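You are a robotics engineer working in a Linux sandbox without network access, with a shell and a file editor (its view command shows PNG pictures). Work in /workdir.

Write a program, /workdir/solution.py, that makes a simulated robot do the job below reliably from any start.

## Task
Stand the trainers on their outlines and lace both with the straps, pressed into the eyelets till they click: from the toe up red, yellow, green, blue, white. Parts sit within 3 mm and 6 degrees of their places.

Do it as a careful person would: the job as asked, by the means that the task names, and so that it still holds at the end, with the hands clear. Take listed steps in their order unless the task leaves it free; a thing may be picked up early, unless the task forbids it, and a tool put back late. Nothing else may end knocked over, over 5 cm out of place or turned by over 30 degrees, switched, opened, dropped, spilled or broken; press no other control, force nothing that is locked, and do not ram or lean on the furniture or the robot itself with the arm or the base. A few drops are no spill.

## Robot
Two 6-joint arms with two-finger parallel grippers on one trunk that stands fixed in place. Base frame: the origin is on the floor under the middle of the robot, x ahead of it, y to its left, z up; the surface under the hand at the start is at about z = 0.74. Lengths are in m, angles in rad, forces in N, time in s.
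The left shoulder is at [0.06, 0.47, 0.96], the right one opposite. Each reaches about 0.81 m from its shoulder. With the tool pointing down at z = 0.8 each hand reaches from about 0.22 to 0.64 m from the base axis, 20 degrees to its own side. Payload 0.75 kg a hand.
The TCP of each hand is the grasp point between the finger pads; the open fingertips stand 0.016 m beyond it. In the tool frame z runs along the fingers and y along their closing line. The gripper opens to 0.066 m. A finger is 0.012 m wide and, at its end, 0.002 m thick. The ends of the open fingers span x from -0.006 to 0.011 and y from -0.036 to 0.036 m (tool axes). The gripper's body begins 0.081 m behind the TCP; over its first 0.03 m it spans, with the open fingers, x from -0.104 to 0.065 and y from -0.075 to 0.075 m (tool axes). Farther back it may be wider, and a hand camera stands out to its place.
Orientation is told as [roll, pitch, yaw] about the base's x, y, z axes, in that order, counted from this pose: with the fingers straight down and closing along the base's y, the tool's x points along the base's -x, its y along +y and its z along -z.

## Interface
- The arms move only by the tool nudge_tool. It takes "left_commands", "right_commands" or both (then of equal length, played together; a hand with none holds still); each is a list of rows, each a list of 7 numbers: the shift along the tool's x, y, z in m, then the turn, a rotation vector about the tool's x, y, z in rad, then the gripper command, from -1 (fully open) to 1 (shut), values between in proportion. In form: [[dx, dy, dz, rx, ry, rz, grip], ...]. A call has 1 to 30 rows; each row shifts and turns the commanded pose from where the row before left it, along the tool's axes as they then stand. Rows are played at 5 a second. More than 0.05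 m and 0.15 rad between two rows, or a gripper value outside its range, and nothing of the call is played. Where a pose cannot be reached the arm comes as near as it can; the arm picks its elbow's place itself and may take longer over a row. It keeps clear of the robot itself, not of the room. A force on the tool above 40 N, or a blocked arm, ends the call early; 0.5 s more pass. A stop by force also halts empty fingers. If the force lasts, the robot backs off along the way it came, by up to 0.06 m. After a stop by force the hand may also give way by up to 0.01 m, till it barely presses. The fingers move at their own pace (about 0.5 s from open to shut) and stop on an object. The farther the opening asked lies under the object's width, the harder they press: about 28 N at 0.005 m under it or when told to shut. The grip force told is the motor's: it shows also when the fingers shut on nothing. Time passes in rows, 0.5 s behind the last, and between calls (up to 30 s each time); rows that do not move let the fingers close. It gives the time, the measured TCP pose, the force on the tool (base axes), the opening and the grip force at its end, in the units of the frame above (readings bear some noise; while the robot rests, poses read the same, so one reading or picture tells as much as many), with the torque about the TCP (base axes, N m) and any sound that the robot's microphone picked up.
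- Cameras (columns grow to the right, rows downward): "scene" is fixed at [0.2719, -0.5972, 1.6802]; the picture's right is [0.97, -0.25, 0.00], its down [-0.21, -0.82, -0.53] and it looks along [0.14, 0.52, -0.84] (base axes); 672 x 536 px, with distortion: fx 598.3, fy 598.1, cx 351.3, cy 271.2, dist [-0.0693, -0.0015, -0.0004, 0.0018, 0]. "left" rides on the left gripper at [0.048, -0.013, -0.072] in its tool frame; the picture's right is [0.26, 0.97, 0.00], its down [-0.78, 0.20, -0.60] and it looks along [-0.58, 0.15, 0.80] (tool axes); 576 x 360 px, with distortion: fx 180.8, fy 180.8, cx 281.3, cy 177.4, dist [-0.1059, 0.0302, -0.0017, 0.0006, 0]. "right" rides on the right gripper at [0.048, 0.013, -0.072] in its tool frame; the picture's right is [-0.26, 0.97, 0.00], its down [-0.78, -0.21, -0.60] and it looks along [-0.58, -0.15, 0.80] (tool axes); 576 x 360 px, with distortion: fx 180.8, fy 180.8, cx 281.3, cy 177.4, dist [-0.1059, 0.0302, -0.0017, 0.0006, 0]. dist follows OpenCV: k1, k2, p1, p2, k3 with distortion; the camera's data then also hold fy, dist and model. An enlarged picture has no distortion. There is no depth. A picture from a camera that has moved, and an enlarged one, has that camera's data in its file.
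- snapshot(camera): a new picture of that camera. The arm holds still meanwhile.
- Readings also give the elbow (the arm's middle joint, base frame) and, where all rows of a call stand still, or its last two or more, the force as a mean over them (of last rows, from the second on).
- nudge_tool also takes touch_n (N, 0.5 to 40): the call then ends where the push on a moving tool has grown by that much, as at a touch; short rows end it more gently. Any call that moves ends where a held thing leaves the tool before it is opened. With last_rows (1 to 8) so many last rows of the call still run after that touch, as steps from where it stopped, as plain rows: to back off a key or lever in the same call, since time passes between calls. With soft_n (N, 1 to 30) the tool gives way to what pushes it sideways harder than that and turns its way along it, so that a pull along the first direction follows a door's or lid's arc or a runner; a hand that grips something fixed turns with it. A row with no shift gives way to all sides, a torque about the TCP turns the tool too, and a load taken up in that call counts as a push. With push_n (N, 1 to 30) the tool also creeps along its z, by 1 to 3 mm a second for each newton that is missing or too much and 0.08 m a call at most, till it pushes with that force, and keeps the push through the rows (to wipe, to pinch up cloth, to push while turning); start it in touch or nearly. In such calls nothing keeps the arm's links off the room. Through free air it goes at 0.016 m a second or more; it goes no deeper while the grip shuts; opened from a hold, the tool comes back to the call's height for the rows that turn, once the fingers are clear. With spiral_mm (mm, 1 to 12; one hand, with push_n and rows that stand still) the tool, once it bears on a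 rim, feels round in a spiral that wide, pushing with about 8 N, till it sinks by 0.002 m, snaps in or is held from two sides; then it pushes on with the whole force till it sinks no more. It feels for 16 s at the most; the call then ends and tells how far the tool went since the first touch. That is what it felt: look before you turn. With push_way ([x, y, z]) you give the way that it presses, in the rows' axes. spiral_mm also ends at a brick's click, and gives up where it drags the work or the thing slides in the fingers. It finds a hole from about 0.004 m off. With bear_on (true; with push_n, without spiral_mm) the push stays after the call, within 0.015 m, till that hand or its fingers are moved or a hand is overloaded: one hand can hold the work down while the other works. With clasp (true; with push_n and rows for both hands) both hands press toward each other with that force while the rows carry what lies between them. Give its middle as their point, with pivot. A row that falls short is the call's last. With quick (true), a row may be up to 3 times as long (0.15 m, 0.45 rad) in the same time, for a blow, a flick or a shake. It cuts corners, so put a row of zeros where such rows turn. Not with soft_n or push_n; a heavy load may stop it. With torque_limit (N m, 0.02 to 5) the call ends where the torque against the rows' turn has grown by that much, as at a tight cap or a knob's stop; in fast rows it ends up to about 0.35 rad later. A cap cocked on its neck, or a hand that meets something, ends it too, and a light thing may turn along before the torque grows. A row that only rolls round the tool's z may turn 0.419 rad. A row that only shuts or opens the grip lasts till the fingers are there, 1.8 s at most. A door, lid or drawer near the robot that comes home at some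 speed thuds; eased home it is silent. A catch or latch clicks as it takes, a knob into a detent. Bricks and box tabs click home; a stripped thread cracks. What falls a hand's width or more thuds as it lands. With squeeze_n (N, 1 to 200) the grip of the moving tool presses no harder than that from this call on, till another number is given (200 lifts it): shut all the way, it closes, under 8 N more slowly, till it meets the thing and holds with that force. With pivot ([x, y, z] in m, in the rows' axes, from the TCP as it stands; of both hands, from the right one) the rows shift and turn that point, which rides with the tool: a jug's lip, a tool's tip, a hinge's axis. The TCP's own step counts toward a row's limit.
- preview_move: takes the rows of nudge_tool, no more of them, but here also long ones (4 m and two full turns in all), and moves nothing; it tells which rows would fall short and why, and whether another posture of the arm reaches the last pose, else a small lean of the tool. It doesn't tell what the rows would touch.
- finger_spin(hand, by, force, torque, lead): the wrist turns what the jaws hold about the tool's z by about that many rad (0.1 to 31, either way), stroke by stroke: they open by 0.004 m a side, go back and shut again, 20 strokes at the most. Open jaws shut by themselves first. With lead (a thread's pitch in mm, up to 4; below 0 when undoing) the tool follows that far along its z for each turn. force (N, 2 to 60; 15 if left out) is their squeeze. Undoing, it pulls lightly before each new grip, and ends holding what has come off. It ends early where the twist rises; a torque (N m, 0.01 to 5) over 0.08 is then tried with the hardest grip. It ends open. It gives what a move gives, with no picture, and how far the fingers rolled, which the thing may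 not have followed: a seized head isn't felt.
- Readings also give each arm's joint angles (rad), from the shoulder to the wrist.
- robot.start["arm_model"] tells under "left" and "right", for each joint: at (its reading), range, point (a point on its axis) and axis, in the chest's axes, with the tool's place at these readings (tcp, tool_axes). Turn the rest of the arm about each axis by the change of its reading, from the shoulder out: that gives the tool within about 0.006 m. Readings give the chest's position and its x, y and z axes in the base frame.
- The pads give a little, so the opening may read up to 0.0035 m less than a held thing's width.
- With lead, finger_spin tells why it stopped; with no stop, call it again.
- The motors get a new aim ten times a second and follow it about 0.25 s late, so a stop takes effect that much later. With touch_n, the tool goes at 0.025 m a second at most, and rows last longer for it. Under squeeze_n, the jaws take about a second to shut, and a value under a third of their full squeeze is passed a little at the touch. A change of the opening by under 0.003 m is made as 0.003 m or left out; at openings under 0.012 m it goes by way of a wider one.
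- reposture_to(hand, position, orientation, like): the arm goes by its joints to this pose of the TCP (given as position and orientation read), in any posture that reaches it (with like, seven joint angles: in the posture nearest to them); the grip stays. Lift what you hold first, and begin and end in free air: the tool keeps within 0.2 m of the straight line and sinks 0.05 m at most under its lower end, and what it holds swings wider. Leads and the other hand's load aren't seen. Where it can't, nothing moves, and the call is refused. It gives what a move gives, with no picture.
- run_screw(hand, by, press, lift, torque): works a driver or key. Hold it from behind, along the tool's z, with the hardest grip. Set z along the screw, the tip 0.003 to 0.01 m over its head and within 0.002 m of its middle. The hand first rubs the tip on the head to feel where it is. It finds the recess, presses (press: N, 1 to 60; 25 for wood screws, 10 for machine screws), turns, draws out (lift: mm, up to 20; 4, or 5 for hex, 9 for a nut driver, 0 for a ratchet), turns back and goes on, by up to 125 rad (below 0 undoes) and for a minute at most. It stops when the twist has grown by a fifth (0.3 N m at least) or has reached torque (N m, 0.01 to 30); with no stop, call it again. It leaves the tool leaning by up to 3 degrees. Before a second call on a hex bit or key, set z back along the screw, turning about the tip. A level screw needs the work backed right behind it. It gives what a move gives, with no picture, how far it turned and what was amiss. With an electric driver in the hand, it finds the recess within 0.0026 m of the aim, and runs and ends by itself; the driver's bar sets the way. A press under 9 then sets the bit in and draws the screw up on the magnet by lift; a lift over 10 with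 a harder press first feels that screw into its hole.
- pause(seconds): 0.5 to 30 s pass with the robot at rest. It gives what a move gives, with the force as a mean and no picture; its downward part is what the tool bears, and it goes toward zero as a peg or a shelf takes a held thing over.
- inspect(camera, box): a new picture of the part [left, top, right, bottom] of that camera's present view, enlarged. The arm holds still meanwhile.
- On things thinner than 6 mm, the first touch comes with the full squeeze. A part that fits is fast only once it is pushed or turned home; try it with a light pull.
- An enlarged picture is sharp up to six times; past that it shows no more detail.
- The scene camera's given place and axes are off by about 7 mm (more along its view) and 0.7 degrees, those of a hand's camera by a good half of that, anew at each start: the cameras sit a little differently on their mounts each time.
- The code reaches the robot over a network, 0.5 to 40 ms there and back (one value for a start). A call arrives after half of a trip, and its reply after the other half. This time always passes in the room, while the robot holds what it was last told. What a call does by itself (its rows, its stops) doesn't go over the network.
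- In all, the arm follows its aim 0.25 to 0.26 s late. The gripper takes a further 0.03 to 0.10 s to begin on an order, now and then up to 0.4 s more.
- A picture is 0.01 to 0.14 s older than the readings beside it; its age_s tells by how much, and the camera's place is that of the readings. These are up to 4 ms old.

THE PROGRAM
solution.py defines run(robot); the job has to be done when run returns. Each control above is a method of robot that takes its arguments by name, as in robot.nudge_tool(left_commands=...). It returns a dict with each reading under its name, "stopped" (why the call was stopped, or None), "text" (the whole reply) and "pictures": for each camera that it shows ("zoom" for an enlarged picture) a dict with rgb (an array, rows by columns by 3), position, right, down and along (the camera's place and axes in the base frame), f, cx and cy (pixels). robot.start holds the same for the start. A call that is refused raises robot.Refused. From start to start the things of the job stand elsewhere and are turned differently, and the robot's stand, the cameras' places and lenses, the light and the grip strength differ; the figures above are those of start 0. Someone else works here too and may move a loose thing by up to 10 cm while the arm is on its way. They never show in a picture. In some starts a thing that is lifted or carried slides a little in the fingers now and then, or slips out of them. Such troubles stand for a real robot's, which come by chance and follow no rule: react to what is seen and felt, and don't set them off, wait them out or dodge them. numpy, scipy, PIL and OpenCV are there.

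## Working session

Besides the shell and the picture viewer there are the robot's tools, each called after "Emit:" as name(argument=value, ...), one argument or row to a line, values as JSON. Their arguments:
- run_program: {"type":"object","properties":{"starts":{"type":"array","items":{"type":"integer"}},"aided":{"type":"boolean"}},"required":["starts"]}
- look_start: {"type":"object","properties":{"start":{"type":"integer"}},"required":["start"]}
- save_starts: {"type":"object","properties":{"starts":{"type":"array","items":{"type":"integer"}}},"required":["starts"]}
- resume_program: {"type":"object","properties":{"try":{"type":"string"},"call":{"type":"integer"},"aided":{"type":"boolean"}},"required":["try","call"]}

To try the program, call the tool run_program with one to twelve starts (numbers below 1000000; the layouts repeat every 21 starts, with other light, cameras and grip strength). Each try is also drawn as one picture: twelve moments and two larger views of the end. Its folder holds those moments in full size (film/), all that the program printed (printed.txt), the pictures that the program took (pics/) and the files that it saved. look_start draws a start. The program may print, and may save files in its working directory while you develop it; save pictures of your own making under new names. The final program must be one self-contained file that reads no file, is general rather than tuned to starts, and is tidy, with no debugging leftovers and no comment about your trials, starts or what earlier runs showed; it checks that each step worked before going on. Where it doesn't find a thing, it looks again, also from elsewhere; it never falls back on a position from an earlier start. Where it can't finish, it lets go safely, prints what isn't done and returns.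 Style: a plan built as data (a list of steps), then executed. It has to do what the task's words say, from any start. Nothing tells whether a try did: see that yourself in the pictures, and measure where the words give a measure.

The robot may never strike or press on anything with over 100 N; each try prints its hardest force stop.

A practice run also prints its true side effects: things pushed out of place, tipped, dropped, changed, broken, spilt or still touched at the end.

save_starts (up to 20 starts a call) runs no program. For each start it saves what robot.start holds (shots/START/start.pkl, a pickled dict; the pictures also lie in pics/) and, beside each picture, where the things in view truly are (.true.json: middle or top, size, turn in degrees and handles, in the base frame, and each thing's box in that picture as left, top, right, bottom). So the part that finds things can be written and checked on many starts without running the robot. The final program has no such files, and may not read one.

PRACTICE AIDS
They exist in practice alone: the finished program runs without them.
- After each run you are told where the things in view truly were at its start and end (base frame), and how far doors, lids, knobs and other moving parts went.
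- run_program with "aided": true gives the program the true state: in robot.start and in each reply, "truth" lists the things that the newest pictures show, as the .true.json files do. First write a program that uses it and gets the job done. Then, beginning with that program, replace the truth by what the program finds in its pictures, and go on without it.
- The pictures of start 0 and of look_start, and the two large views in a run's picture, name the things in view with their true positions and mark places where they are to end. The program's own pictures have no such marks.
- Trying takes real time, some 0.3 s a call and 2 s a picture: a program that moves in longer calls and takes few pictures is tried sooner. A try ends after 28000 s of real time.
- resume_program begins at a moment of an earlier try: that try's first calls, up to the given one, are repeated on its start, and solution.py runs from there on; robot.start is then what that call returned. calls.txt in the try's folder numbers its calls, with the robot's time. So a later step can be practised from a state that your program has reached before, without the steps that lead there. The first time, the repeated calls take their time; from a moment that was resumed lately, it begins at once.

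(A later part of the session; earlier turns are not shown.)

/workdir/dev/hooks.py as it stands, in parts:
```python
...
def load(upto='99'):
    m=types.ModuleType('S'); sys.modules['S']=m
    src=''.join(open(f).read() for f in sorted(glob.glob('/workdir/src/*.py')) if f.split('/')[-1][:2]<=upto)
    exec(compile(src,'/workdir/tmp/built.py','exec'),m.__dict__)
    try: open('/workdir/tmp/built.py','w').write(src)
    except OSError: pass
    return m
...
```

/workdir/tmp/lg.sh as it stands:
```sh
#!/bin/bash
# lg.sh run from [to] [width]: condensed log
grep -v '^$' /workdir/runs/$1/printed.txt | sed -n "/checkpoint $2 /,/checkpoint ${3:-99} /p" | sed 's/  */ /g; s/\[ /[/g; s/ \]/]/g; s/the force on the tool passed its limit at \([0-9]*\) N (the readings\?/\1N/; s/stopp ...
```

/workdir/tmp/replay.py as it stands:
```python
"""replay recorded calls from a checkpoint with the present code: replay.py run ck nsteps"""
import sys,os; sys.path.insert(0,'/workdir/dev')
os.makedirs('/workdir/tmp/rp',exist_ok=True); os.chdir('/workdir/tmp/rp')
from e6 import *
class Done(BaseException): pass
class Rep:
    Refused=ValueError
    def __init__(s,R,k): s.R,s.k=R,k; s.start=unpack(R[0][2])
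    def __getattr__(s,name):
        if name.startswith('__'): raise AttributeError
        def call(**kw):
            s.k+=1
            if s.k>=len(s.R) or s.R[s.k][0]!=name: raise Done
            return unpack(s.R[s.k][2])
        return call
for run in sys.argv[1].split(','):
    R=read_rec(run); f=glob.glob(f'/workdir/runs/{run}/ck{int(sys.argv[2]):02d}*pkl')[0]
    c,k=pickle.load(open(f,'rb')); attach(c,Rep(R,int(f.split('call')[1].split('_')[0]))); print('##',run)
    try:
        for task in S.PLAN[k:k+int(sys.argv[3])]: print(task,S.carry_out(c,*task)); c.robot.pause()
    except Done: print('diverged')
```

```bash
cd /workdir; tmp/lg.sh 062_start46 13 99 175 | head -60
```

```text
== checkpoint 13 call 454 t 520.9 lace right green
526s scene_hints blue strap of the left trainer [[(0.719), (-0.355)], [(0.417), (-0.523)], [(0.422), (-0.486)]]
532s confirm True sup 0.99/162 [0.726 -0.36 0.746] yaw47 up[0.73 -0.68 0.]
 grasp S-pin slant120 lean0 flip-1 askew0 trouble 0.05 kerb -50.0 jams 0
538s track True sup 0.97/282 [5.7 -2.9 -47.] [0.3 -0.3 0.3]
539s track True sup 0.97/287 [0.2 1.2 -24.] [-0.2 -0.5 0.1]
540s track True sup 0.94/284 [-0.7 0.3 -13.6] [-0.2 -0.4 -0.3]
543s pinch True w1.3
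545s ease 30 -> 18.4
547s note right stop r5 the held thing left the tool F [-4. -1.7 -0.2]
547s ease 30 -> 22.8
547s lift False w0.0
555s confirm True sup 0.91/129 [0.707 -0.376 0.758] yaw53 up[-0.01 -0.02 -1.]
 grasp S-wid slant-180 lean28 flip-1 askew0 trouble 0.17 kerb -50.0 jams 0
560s track True sup 0.92/131 [-9.4 -5. -52.7] [1.1 0.3 -0.4]
561s track True sup 0.93/142 [-2.4 0. -27.2] [0.5 0.1 -0.7]
562s track True sup 0.94/145 [-0.6 -0.2 -14.1] [0.2 -0.2 0.1]
565s pinch True w7.9
566s ease 30 -> 23.4
566s check_hold True w7.9 sup 0.89/75 [0.2 -0. -1.6] [0. 0.2 0.]
566s lift True w7.9
578s check_hold True w7.9 sup 0.92/76 [0.4 0. -1.5] [-0.1 0.2 -0.]
583s ease 25 -> 24.1
583s put_aside False [0.383 -0.229 0.758] yaw-10 up[-0.45 0.07 -0.89]
587s confirm True sup 0.96/142 [0.378 -0.227 0.756] yaw173 up[-0.05 0.01 -1.]
 grasp S-wid slant-180 lean0 flip1 askew0 trouble 0.00 kerb -50.0 jams 0
591s track True sup 0.89/113 [-2.1 -1.7 -46.3] [-0.4 1. -0.3]
592s track True sup 0.87/115 [-4.7 -2.7 -23.6] [0.2 0.5 0.6]
593s track True sup 0.93/139 [-1.2 0.1 -12.5] [0.6 -0.2 -0.2]
596s pinch True w7.9
598s ease 30 -> 28.4
598s check_hold True w7.9 sup 0.88/96 [2. -0.3 -1.2] [0.2 -0.7 -0.2]
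598s lift True w7.9
610s check_hold True w7.8 sup 0.86/95 [2.1 0.2 -0.9] [-0.5 -0.3 0.2]
615s put_aside False [0.317 -0.329 0.751] yaw160 up[0.3 0.77 -0.56]
620s confirm True sup 0.98/176 [0.322 -0.331 0.744] yaw171 up[0.15 0.99 0.01]
 grasp L-ends slant54 lean0 flip1 askew0 trouble 0.00 kerb -50.0 jams 0
625s track True sup 0.96/270 [1.1 -1.2 -45.9] [-0.3 0.2 0.5]
626s track True sup 0.98/278 [0.8 -0. -24.1] [-0.1 0.1 0.5]
627s track True sup 0.98/282 [0.4 -0.2 -13.5] [-0.2 -0. 0.3]
630s pinch True w15.0
632s ease 30 -> 26.9
632s check_hold True w15.0 sup 0.95/288 [-0.1 -0.6 -1.1] [-0.8 0.3 -0.]
632s lift True w15.0
638s measure [-1.8 11.8 20.] [-1.8 0.1 1.1] shoe [0.1 -0.2 -2.8] [0.3 -0.9 0.] hold True w14.7 sup 0.96/249 [-0.2 -2.9 -0.8] [-2.9 -0.4 1.2]
639s measure [0.9 3.9 18.4] [-0.8 0.2 0.1] shoe [0.2 -0.1 -2.9] [0.4 -0.9 0.2] hold True w14.7 sup 0.97/246 [-0.2 -2.9 -0.8] [-3.1 -0.5 1.4]
641s measure [-0.5 -0.1 12.6] [-0.1 -0.2 0.2] shoe [0.2 -0.3 -3.] [0.3 -1. 0.2] hold True w14.7 sup 0.95/253 [-0.2 -2.8 -0.8] [-3.1 -0.6 1.5]
643s measure [1. -0.4 3.3] [-0.8 0.2 0.2] shoe [0.7 -0.3 -3.2] [0.3 -1. 0.3] hold True w14.7 sup 0.85/253 [-0.2 -2.6 -0.7] [-3.6 -0.5 1.6]
644s note right pop F [-10.7 -13.2 6.3]
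645s press None [0.3 -0.2 1.2] [-0.8 0.3 -0.] F[-4.1 -5.4 -0.7]
646s ease 8 -> 4.4
646s measure [-0.4 -0.2 5.4] [-1. 0.6 0.4] shoe [-0.3 -0.2 -3.] [0.3 -0.7 0.1] hold True w14.7 sup 0.94/278 [-0.2 -2.6 -0.7] [-3.6 -0.5 1.7]
646s withstands_pull False w14.7
647s ease 8 -> 1.2
649s measure [-0.5 7.7 8.6] [0.7 0.6 0.4] shoe [-0.7 -0.2 -3.2] [0.2 -0.7 -0.] hold True w14.7 sup 0.93/276 [-0.3 -2.6 -0.7] [-3.5 -0.7 2.1]
650s measure [2.1 -0.5 14.3] [0.6 -0. -0.] shoe [0.1 -0.2 -2.8] [0.3 -1. -0.] hold True w14.7 sup 0.95/245 [-0.3 -2.7 -0.7] [-3.1 -0.7 2.]
652s measure [-1.4 0. 11.1] [-0.3 0.3 -0.5] shoe [-0.1 -0.2 -2.9] [0.4 -1. 0.2] hold True w14.7 sup 0.95/253 [-0.3 -2.7 -0.7] [-3.5 -0.7 2.]
653s measure [-1.4 1.3 10.] [0.3 0.6 -0.3] shoe [0.5 0.2 -3.2] [0.5 -1.2 0.3] hold True w14.7 sup 0.95/270 [-0.3 -2.7 -0.7] [-3.5 -0.7 1.9]
654s measure [-0.7 -1. 10.8] [-0. 0.1 -0.1] shoe [0.4 0.1 -3.] [0.5 -1.2 0.3] hold True w14.7 sup 0.95/254 [-0.2 -2.7 -0.7] [-3.4 -0.7 1.9]
654s thread False [-0.7 -1. 10.8] [-0. 0.1 -0.1] F[9.9 11.5 0.6]
```

```bash
cd /workdir; tmp/lg.sh 062_start46 13 99 175 | sed -n 61,112p; tmp/lg.sh 062_start46 11 12 175 | tail -14
```

```text
666s check_hold True w14.7 sup 0.97/290 [-0.1 -3.4 -1.] [-2.6 -0.2 0.2]
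671s put_aside True [0.378 -0.224 0.744] yaw80 up[0.98 -0.18 0.]
674s is_seated red True [-0. -1. -0.2] [1.1 0.6 -1.9] sup 0.75/150
674s is_seated yellow True [-0. -1. -0.2] [0.2 0.5 -1.2] sup 0.92/186
674s is_seated green False [0.3 0.6 -3.3] [-25.2 0.6 -0.4] sup 0.59/120
674s missing left ['green'] clicks [2, 3]
676s is_seated green False [0.5 0.4 -3.2] [-25.4 0.8 -0.5] sup 0.59/118
678s confirm False sup 0.58/77 [0.556 -0.091 0.84] yaw-90 up[0. 0. 1.]
678s confirm False sup 0.57/75 [0.552 -0.091 0.84] yaw90 up[0. 0. 1.]
678s seek_near False [0.555 -0.092 0.85]
682s confirm False sup 0.09/8 [0.608 -0.082 0.752] yaw-12 up[-0.21 -0.98 0.]
682s confirm False sup 0.32/15 [0.587 -0.083 0.774] yaw-60 up[0.35 -0.61 0.71]
682s confirm False sup 0.32/10 [0.587 -0.037 0.774] yaw60 up[0.35 0.61 0.71]
682s seek_near False [0.556 -0.092 0.74]
689s scene_hints green strap of the left trainer [[(0.593), (-0.155)], [(0.697), (-0.469)], [(0.692), (-0.445)]]
698s confirm False sup 0.21/4 [0.567 -0.081 0.777] yaw48 up[0.61 0.67 0.42]
698s confirm False sup 0.38/16 [0.568 -0.047 0.765] yaw36 up[0.34 0.25 0.91]
698s seek_near False [0.593 -0.155 0.766]
702s confirm False sup 0.19/21 [0.7 -0.447 0.777] yaw-24 up[0.83 -0.37 0.42]
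702s confirm False sup 0.25/13 [0.7 -0.448 0.777] yaw-36 up[0.73 -0.53 0.42]
702s seek_near False [0.697 -0.469 0.774]
704s confirm False sup 0.17/21 [0.7 -0.448 0.777] yaw-36 up[0.73 -0.53 0.42]
704s confirm False sup 0.28/14 [0.699 -0.449 0.777] yaw-36 up[0.73 -0.53 0.42]
704s seek_near False [0.692 -0.445 0.752]
707s confirm True sup 0.72/93 [0.553 -0.091 0.848] yaw-90 up[-0.47 0.01 0.88]
 grasp S-ends slant25 lean0 flip1 askew15 trouble 0.27 kerb -98.7 jams 0
714s track True sup 0.66/175 [-5.3 -0.8 -45.4] [0.1 6.1 -1.1]
714s pinch False w26.0
721s is_seated green False [0.4 1. -3.3] [-24.5 0.2 -0.4] sup 0.55/114
723s confirm False sup 0.57/77 [0.557 -0.087 0.84] yaw-90 up[-0. 0. -1.]
723s confirm True sup 0.72/93 [0.553 -0.09 0.848] yaw-90 up[-0.47 0.01 0.88]
 grasp S-ends slant25 lean0 flip-1 askew15 trouble 0.30 kerb -99.0 jams 0
729s track True sup 0.62/142 [2.3 -4. -41.4] [-5.5 -1.2 -2.7]
729s pinch False w26.0
731s is_seated green False [0.2 1.3 -3.6] [-25.2 0.5 -0.4] sup 0.55/117
733s confirm False sup 0.56/73 [0.554 -0.091 0.84] yaw90 up[0. 0. 1.]
733s confirm True sup 0.62/81 [0.547 -0.094 0.859] yaw-94 up[-0.42 0.22 0.88]
 grasp S-wid slant0 lean-46 flip1 askew0 trouble 0.07 kerb -104.3 jams 0
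742s track True sup 0.66/101 [-8.5 0.3 -36.8] [-2. 8.5 0.3]
744s track True sup 0.65/100 [2.2 3.8 -23.] [-1. -4.6 -0.2]
745s track True sup 0.66/97 [1. 0.7 -13.9] [0.3 -2.2 0.3]
747s pinch False w0.0
754s is_seated green False [0.6 0.7 -3.3] [-23.8 -0.5 -0.2] sup 0.57/120
757s confirm False sup 0.60/81 [0.554 -0.09 0.84] yaw90 up[0. 0. 1.]
757s confirm True sup 0.62/79 [0.549 -0.093 0.854] yaw-93 up[-0.44 0.17 0.88]
 grasp S-wid slant0 lean-46 flip-1 askew15 trouble 0.01 kerb -98.6 jams 0
766s track False sup 0.48/81 [-2.8 -3.1 -46.5] [0.5 -0.4 -0.4]
766s pinch False w18.9
772s is_seated green False [0.5 0.6 -3.] [-25.6 0.7 -0.4] sup 0.57/119
774s confirm True sup 0.61/81 [0.544 -0.093 0.871] yaw-88 up[-0.41 -0.13 0.9]
 grasp S-wid slant-0 lean0 flip1 askew0 trouble 0.00 kerb -119.3 jams 0
781s track True sup 0.65/99 [-5.9 -2.2 -42.2] [0.4 -3.1 -0.8]
459s lift True w15.0
465s measure [-3.7 11.5 20.8] [-3.1 -0.6 1.6] shoe [-0.2 -0.6 -2.7] [0.2 -0.4 0.1] hold True w14.7 sup 0.95/234 [-0.2 -3.4 -2.3] [-3.8 -0.7 1.7]
466s measure [0.7 4. 15.] [0.1 -0. 0.3] shoe [-0.1 -0.4 -2.7] [0.3 -0.6 0.2] hold True w14.7 sup 0.92/252 [-0.2 -3.4 -2.3] [-4. -0.8 2.]
468s measure [0.3 -0.5 13.4] [0.2 0.1 0.2] shoe [-0.2 -0.6 -2.9] [0.3 -0.6 0.1] hold True w14.7 sup 0.93/249 [-0.2 -3.4 -2.3] [-3.9 -0.8 2.]
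470s measure [0. -0.6 1.7] [-0.3 0.5 -0.6] shoe [0.2 -0.5 -3.2] [0.2 -0.8 0.1] hold True w14.7 sup 0.83/237 [-0.1 -3.5 -2.3] [-4.3 -0.5 1.5]
472s note right snap F [9. 12.3 16.7]
473s press None [0. -0.6 -0.1] [-0.7 0.5 -0.5] F[5.3 7.8 0.4]
474s ease 8 -> 0.2
474s measure [-0. -0.8 0.] [-2. 0.2 -0.7] shoe [-0.9 -0.5 -3.] [0.4 -0.8 -0.] hold True w14.7 sup 0.79/222 [0.1 -4. -2.1] [-6. -1. 1.2]
475s ease -1 -> 0.1
475s measure [-0. -0.9 0.] [-2.2 0.2 -0.7] shoe [-0.4 -0.7 -3.1] [0.4 -0.7 0.] hold True w14.7 sup 0.80/225 [0.1 -4. -2.1] [-6.1 -1. 1.2]
475s withstands_pull True w14.7
479s thread True [0.1 18.4 12.4] [-1.8 0.6 -0.5] F[13.7 16. -6.3]
== checkpoint 12 call 417 t 479.7 lace left green
```

```bash
cd /workdir; python3 tmp/choose3.py 062_start60 10 3 2>&1 | tail -20 | cut -c1-200; tmp/lg.sh 062_start60 10 99 150 | grep -av 'track True\|ease' | head -50
```

```text
0.31 S-wid slant0 lean-15 flip1 askew0 y[ 1.  -0.2  0. ] trouble 0.00 strain 0.00 0.00 q[-0.56  0.6   1.71  0.4   0.85  1.05] n 0
0.34 S-ends slant25 lean0 flip-1 askew0 y[ 1.  -0.2  0. ] trouble 0.00 strain 0.00 0.00 q[-0.4   0.83  1.28 -0.    1.36 -0.11] n 0
0.49 S-ends slant25 lean0 flip-1 askew10 y[ 1.  -0.2  0. ] trouble 0.00 strain 0.00 0.00 q[-0.47  0.86  1.24  0.14  1.41 -0.19] n 0
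2.14 S-fork slant0 lean-0 flip1 askew0 y[ 1.  -0.2  0. ] trouble 7.32 strain 0.00 0.00 q[-0.43  0.56  1.78  0.08  0.71  1.38] n 21 rolls 8
2.52 S-fork slant0 lean-0 flip-1 askew0 y[-1.   0.2 -0. ] trouble 7.32 strain 0.00 0.00 q[-0.43  0.56  1.78  0.08  0.71  1.38] n 21 rolls 8
8.23 S-fork slant0 lean-0 flip1 askew0 y[-1.   0.2 -0. ] trouble 13.03 strain 0.00 0.00 q[-0.42  0.56  1.78  0.08  0.71 -1.75] n 63 rolls 8
8.63 S-fork slant0 lean-0 flip-1 askew0 y[ 1.  -0.2  0. ] trouble 13.03 strain 0.00 0.00 q[-0.42  0.56  1.78  0.08  0.71 -1.75] n 63 rolls 8
15.73 L-ends slant46 lean0 flip-1 askew0 y[-1.   0.2 -0. ] trouble 15.53 strain 0.00 0.00 q[-0.52  0.49  2.37  2.75  0.53  0.22] n 34
15.91 L-ends slant46 lean0 flip1 askew0 y[-1.   0.2 -0. ] trouble 15.88 strain 0.18 0.06 q[-0.52  0.48  2.36  2.75  0.51 -2.91] n 31
inf S-hgt slant90 lean0 flip1 askew0 y[-1.   0.2 -0. ] trouble inf strain 0.08 0.04 q[-0.57  1.08  2.28  2.84  1.77 -1.58] n 341
inf S-hgt slant90 lean0 flip1 askew10 y[-1.   0.2 -0. ] trouble inf strain 0.94 inf q[-0.56  1.21  2.16  2.84  1.96 -1.58] n 500
inf S-band slant90 lean0 flip1 askew0 y[-1.   0.2 -0. ] trouble inf strain 0.25 0.19 q[-0.51  1.1   2.28  2.9   1.79 -1.78] n 329
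inf S-band slant90 lean0 flip1 askew10 y[-1.   0.2 -0. ] trouble inf strain inf inf q[-0.53  1.22  2.16  2.83  1.96 -1.8 ] n 499
inf S-pin slant60 lean0 flip1 askew0 y[-1.   0.2 -0. ] trouble inf strain inf inf q[-0.44  0.73  2.41  2.96  1.03 -3.07] n 137
inf S-pin slant60 lean0 flip1 askew10 y[-1.   0.2 -0. ] trouble inf strain 0.41 0.61 q[-0.58  0.74  2.37  2.62  1.02 -2.96] n 85
inf S-poke slant-69 lean0 flip1 askew0 y[-1.   0.2 -0. ] trouble inf strain inf inf q[-0.36  1.54  0.19 -0.14  2.5  -1.75] n 48
inf S-poke slant-69 lean0 flip-1 askew0 y[-1.   0.2 -0. ] trouble inf strain inf inf q[-0.37  1.54  0.19 -0.15  2.5   1.38] n 48
[[-3.05 -1.81  0.3  -3.05  0.1  -3.05]
 [ 3.05  1.22  3.1   3.05  2.2   3.05]]
[-0.  -0.1  0.2 -1.6  3.2 -2. ]
== checkpoint 10 call 419 t 469.4 lace left yellow
474s scene_hints yellow strap of the right trainer [[(0.465), (0.304)], [(0.779), (0.078)], [(0.45), (0.109)], [(0.6), (0.247)]]
479s confirm True sup 0.68/86 [0.458 0.298 0.756] yaw76 up[-0.01 -0.02 1.]
 grasp S-wid slant-0 lean15 flip-1 askew0 trouble 0.00 kerb -8.2 jams 0
490s pinch True w7.9
491s note left stop r5 40N F [1.3 -3.7 2.7]
493s note left stop r5 the held thing left the tool F [-2.2 1.5 -0.5]
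493s lift False w0.0
500s confirm True sup 0.72/92 [0.458 0.297 0.756] yaw76 up[-0.03 -0.01 1.]
 grasp S-wid slant-0 lean15 flip-1 askew0 trouble 0.00 kerb -8.1 jams 1
512s pinch True w7.9
513s note left stop r6 40N F [1.8 -1.8 -0.8]
515s note left stop r6 the held thing left the tool F [-3.6 2.4 -0.5]
515s lift False w0.0
522s confirm True sup 0.71/90 [0.458 0.298 0.756] yaw76 up[-0.05 -0.02 1.]
 grasp S-wid slant-0 lean15 flip-1 askew0 trouble 0.00 kerb -8.0 jams 2
534s pinch True w7.9
536s note left stop r5 40N F [3.8 -3.5 -0.2]
536s lift False w7.9
543s confirm True sup 0.71/91 [0.458 0.298 0.756] yaw76 up[-0.06 -0.02 1.]
 grasp S-wid slant-0 lean15 flip-1 askew0 trouble 0.00 kerb -7.8 jams 3
554s pinch True w8.3
556s note left stop r5 40N F [2.1 -1.9 1.6]
556s lift False w7.9
563s confirm True sup 0.71/92 [0.458 0.297 0.756] yaw76 up[-0.05 -0.02 1.]
 grasp S-wid slant-0 lean15 flip-1 askew0 trouble 0.00 kerb -7.8 jams 4
574s pinch True w7.9
576s note left stop r5 40N F [1.1 -0.6 -0.2]
576s lift False w7.9
583s confirm True sup 0.70/87 [0.458 0.297 0.756] yaw76 up[-0.05 -0.02 1.]
 grasp S-wid slant-0 lean15 flip-1 askew0 trouble 0.00 kerb -7.9 jams 5
596s pinch True w7.9
597s note left stop r5 40N F [-0.1 0.5 -0.7]
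597s lift False w7.9
604s confirm True sup 0.69/87 [0.458 0.297 0.755] yaw76 up[-0.04 -0.01 1.]
 grasp S-wid slant-0 lean15 flip-1 askew0 trouble 0.00 kerb -7.8 jams 6
616s pinch True w7.9
617s note left stop r5 40N F [1.1 -2. 1.8]
619s note left stop r5 the held thing left the tool F [-3.4 1.6 -1.8]
619s lift False w0.0
626s confirm True sup 0.72/91 [0.458 0.298 0.755] yaw76 up[-0.04 -0.02 1.]
 grasp S-wid slant-0 lean15 flip-1 askew0 trouble 0.00 kerb -7.6 jams 7
637s pinch True w7.9
639s note left stop r5 40N F [-0.2 -0.2 0.1]
639s lift False w7.9
646s confirm True sup 0.68/85 [0.457 0.297 0.756] yaw76 up[-0.05 -0.02 1.]
 grasp S-wid slant-0 lean15 flip-1 askew0 trouble 0.00 kerb -7.7 jams 8
658s pinch True w7.9
659s note left stop r5 40N F [5.1 -3. 2.]
661s note left stop r5 the held thing left the tool F [-2.7 1.8 -0.2]
```

```bash
cd /workdir; ls runs/062_start60/*scene*.jpg | tail -4; cat tmp/mont.py; ls runs/062_start60/ | grep -i 'yellow_seek' | head
```

```text
runs/062_start60/o001_scene.jpg
runs/062_start60/o052_scene.jpg
import sys,cv2,numpy as np
def mont(files,out,cols=2,scale=1.0):
    ims=[cv2.imread(f) if isinstance(f,str) else f for f in files]
    ims=[cv2.resize(i,None,fx=scale,fy=scale,interpolation=cv2.INTER_AREA if scale<1 else cv2.INTER_CUBIC) for i in ims]
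    h=max(i.shape[0] for i in ims);w=max(i.shape[1] for i in ims)
    rows=(len(ims)+cols-1)//cols
    M=np.zeros((rows*h,cols*w,3),np.uint8)
    for k,i in enumerate(ims):
        M[k//cols*h:k//cols*h+i.shape[0],k%cols*w:k%cols*w+i.shape[1]]=i
    cv2.imwrite(out,M)
if __name__=='__main__':
    mont(sys.argv[4:],sys.argv[1],int(sys.argv[2]),float(sys.argv[3]))
o168_403s_yellow_seek93.jpg
o196_479s_yellow_seek68.jpg
o201_500s_yellow_seek72.jpg
o205_522s_yellow_seek71.jpg
o210_543s_yellow_seek71.jpg
o214_563s_yellow_seek71.jpg
o218_583s_yellow_seek70.jpg
o223_604s_yellow_seek69.jpg
o227_626s_yellow_seek72.jpg
o231_646s_yellow_seek68.jpg
```

View /workdir/runs/062_start60/o052_scene.jpg

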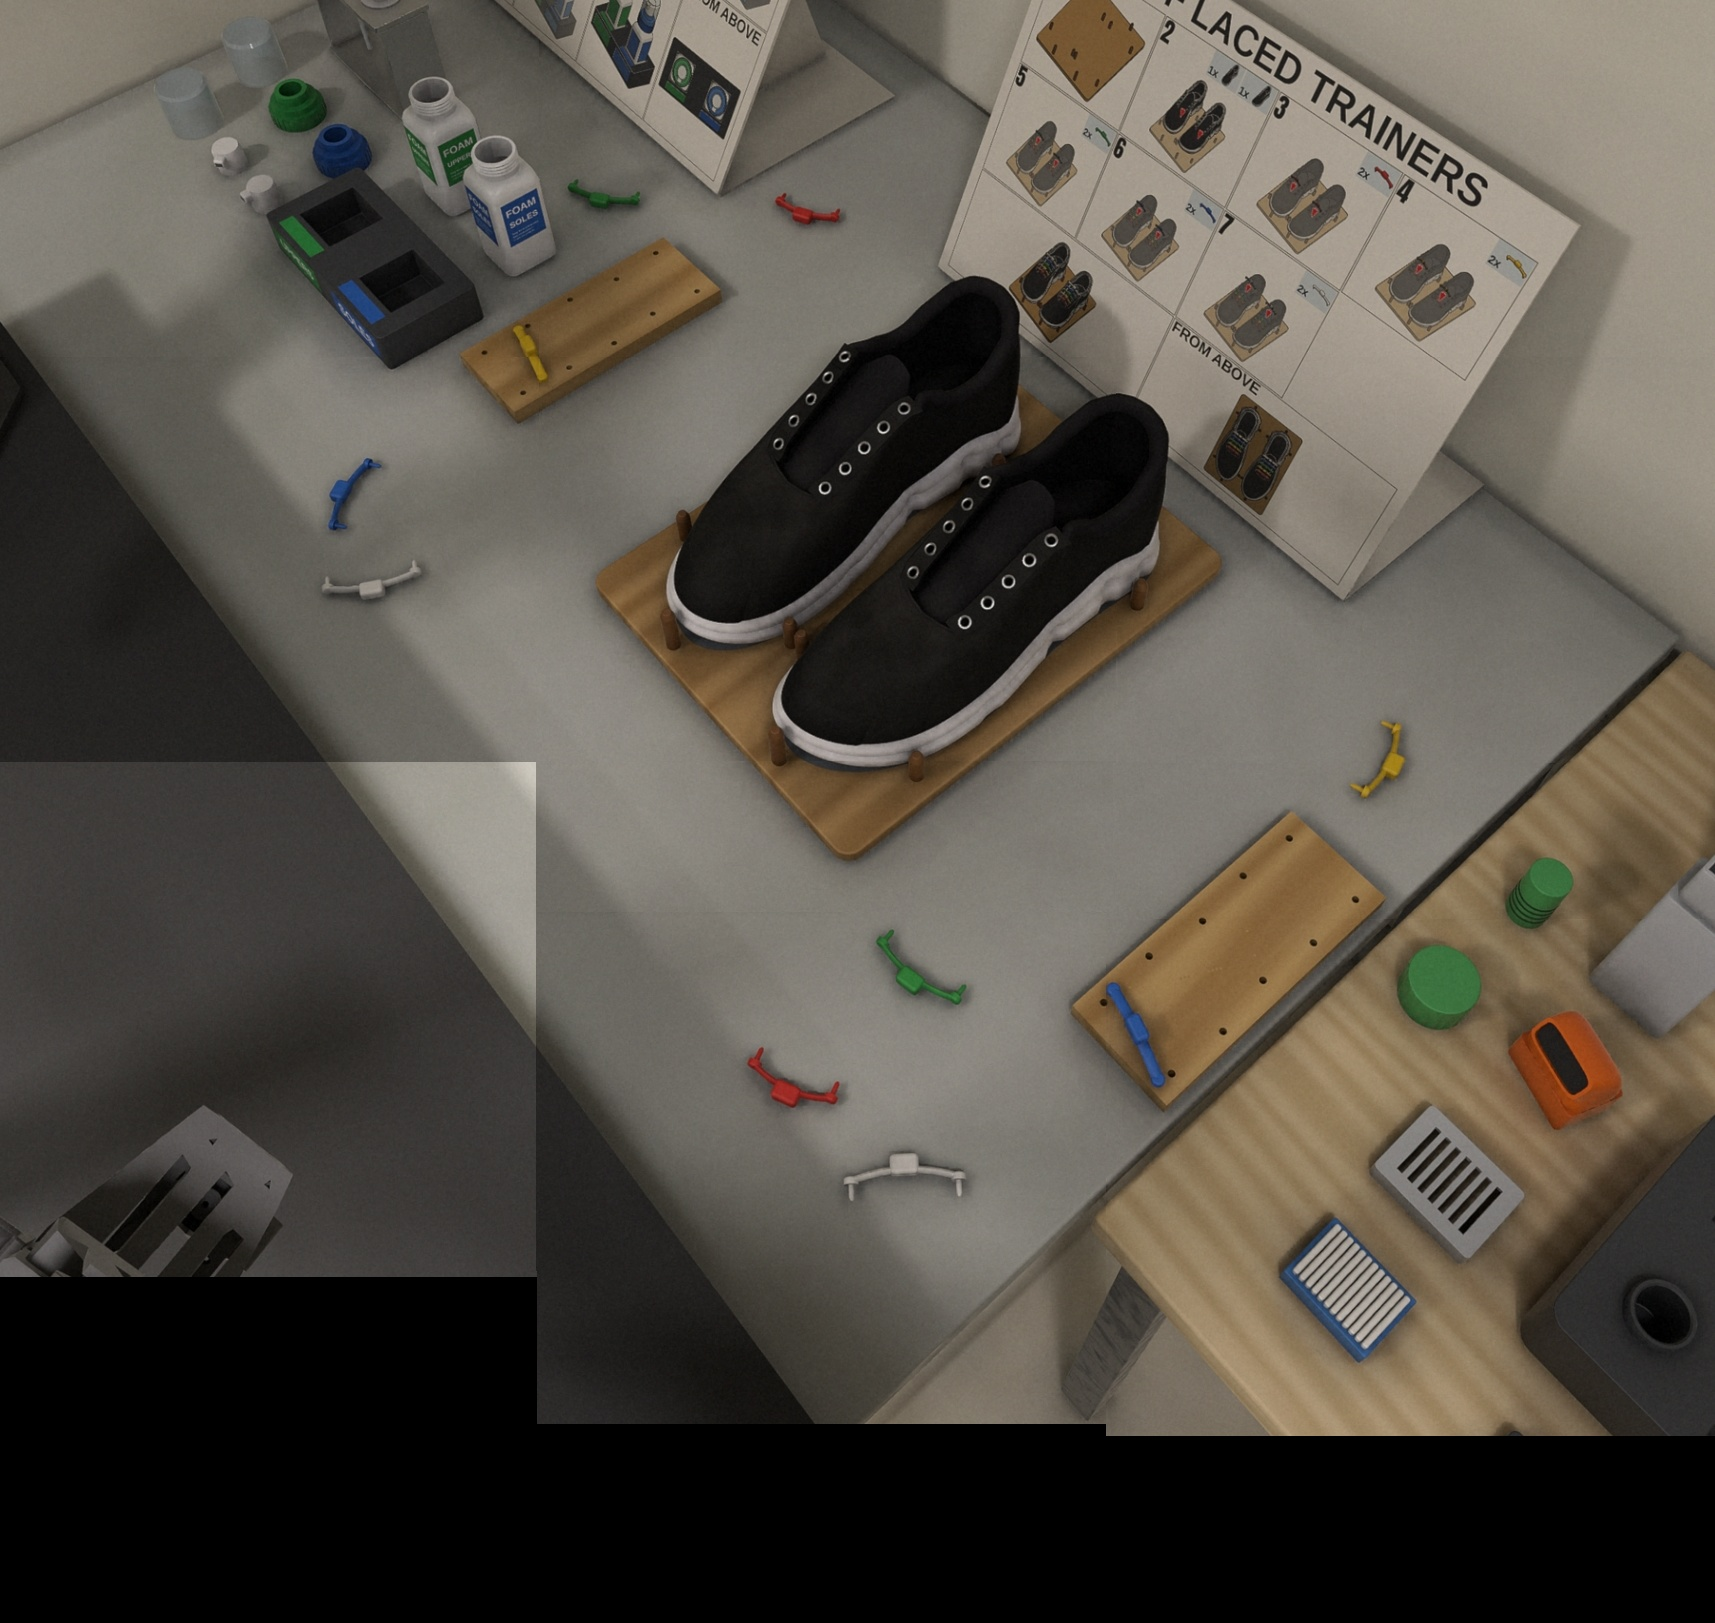

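View /workdir/runs/062_start60/o196_479s_yellow_seek68.jpg

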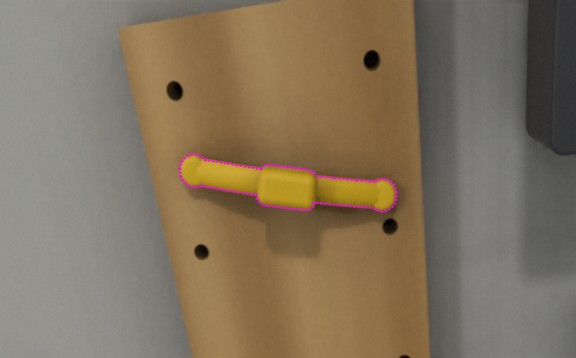

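```bash
cd /workdir; ls shots | tr '\n' ' '; python3 - <<'E'
import json,glob
f=glob.glob('/workdir/shots/18/pics/*scene*.true.json')[0]
d=json.load(open(f))
d=d if isinstance(d,list) else d.get('things',d)
for t in d:
    print({k:v for k,v in t.items() if k in('name','centre','top','size','yaw')})
E
```

```text
0 1 10 11 12 13 14 15 16 17 18 19 2 3 4 5 6 7 8 9 {'name': 'washed left trainer', 'centre': [0.568, -0.237, 0.801], 'size': [0.112, 0.305, 0.122], 'yaw': 92.0}
{'name': 'washed right trainer', 'centre': [0.594, 0.177, 0.801], 'size': [0.112, 0.305, 0.122], 'yaw': 96.0}
{'name': 'red lace strap', 'centre': [0.279, -0.251, 0.744], 'size': [0.056, 0.009, 0.024], 'yaw': -65.0}
{'name': 'yellow lace strap', 'centre': [0.696, -0.338, 0.744], 'size': [0.061, 0.009, 0.024], 'yaw': 18.0}
{'name': 'green lace strap', 'centre': [0.377, -0.248, 0.744], 'size': [0.063, 0.009, 0.024], 'yaw': -79.0}
{'name': 'blue lace strap', 'centre': [0.445, -0.361, 0.758], 'size': [0.064, 0.009, 0.024], 'yaw': -108.0}
{'name': 'white lace strap', 'centre': [0.295, -0.332, 0.744], 'size': [0.067, 0.009, 0.024], 'yaw': 142.0}
{'name': 'red lace strap', 'centre': [0.731, 0.298, 0.744], 'size': [0.056, 0.009, 0.024], 'yaw': -63.0}
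{'name': 'yellow lace strap', 'centre': [0.47, 0.304, 0.758], 'size': [0.061, 0.009, 0.024], 'yaw': 76.0}
{'name': 'green lace strap', 'centre': [0.615, 0.422, 0.744], 'size': [0.063, 0.009, 0.024], 'yaw': -57.0}
{'name': 'blue lace strap', 'centre': [0.301, 0.287, 0.744], 'size': [0.064, 0.009, 0.024], 'yaw': -145.0}
{'name': 'white lace strap', 'centre': [0.274, 0.208, 0.744], 'size': [0.067, 0.009, 0.024], 'yaw': -27.0}
{'name': 'tongue of the washed left trainer', 'centre': [0.57, -0.239, 0.828]}
{'name': 'tongue of the washed right trainer', 'centre': [0.596, 0.178, 0.828]}
{'name': 'blue foam bottle', 'centre': [0.53, 0.415, 0.793], 'size': [0.046, 0.046, 0.106], 'yaw': -90.0}
{'name': 'pleated air filter', 'centre': [0.435, -0.53, 0.75], 'size': [0.056, 0.042, 0.02], 'yaw': -90.0}
```

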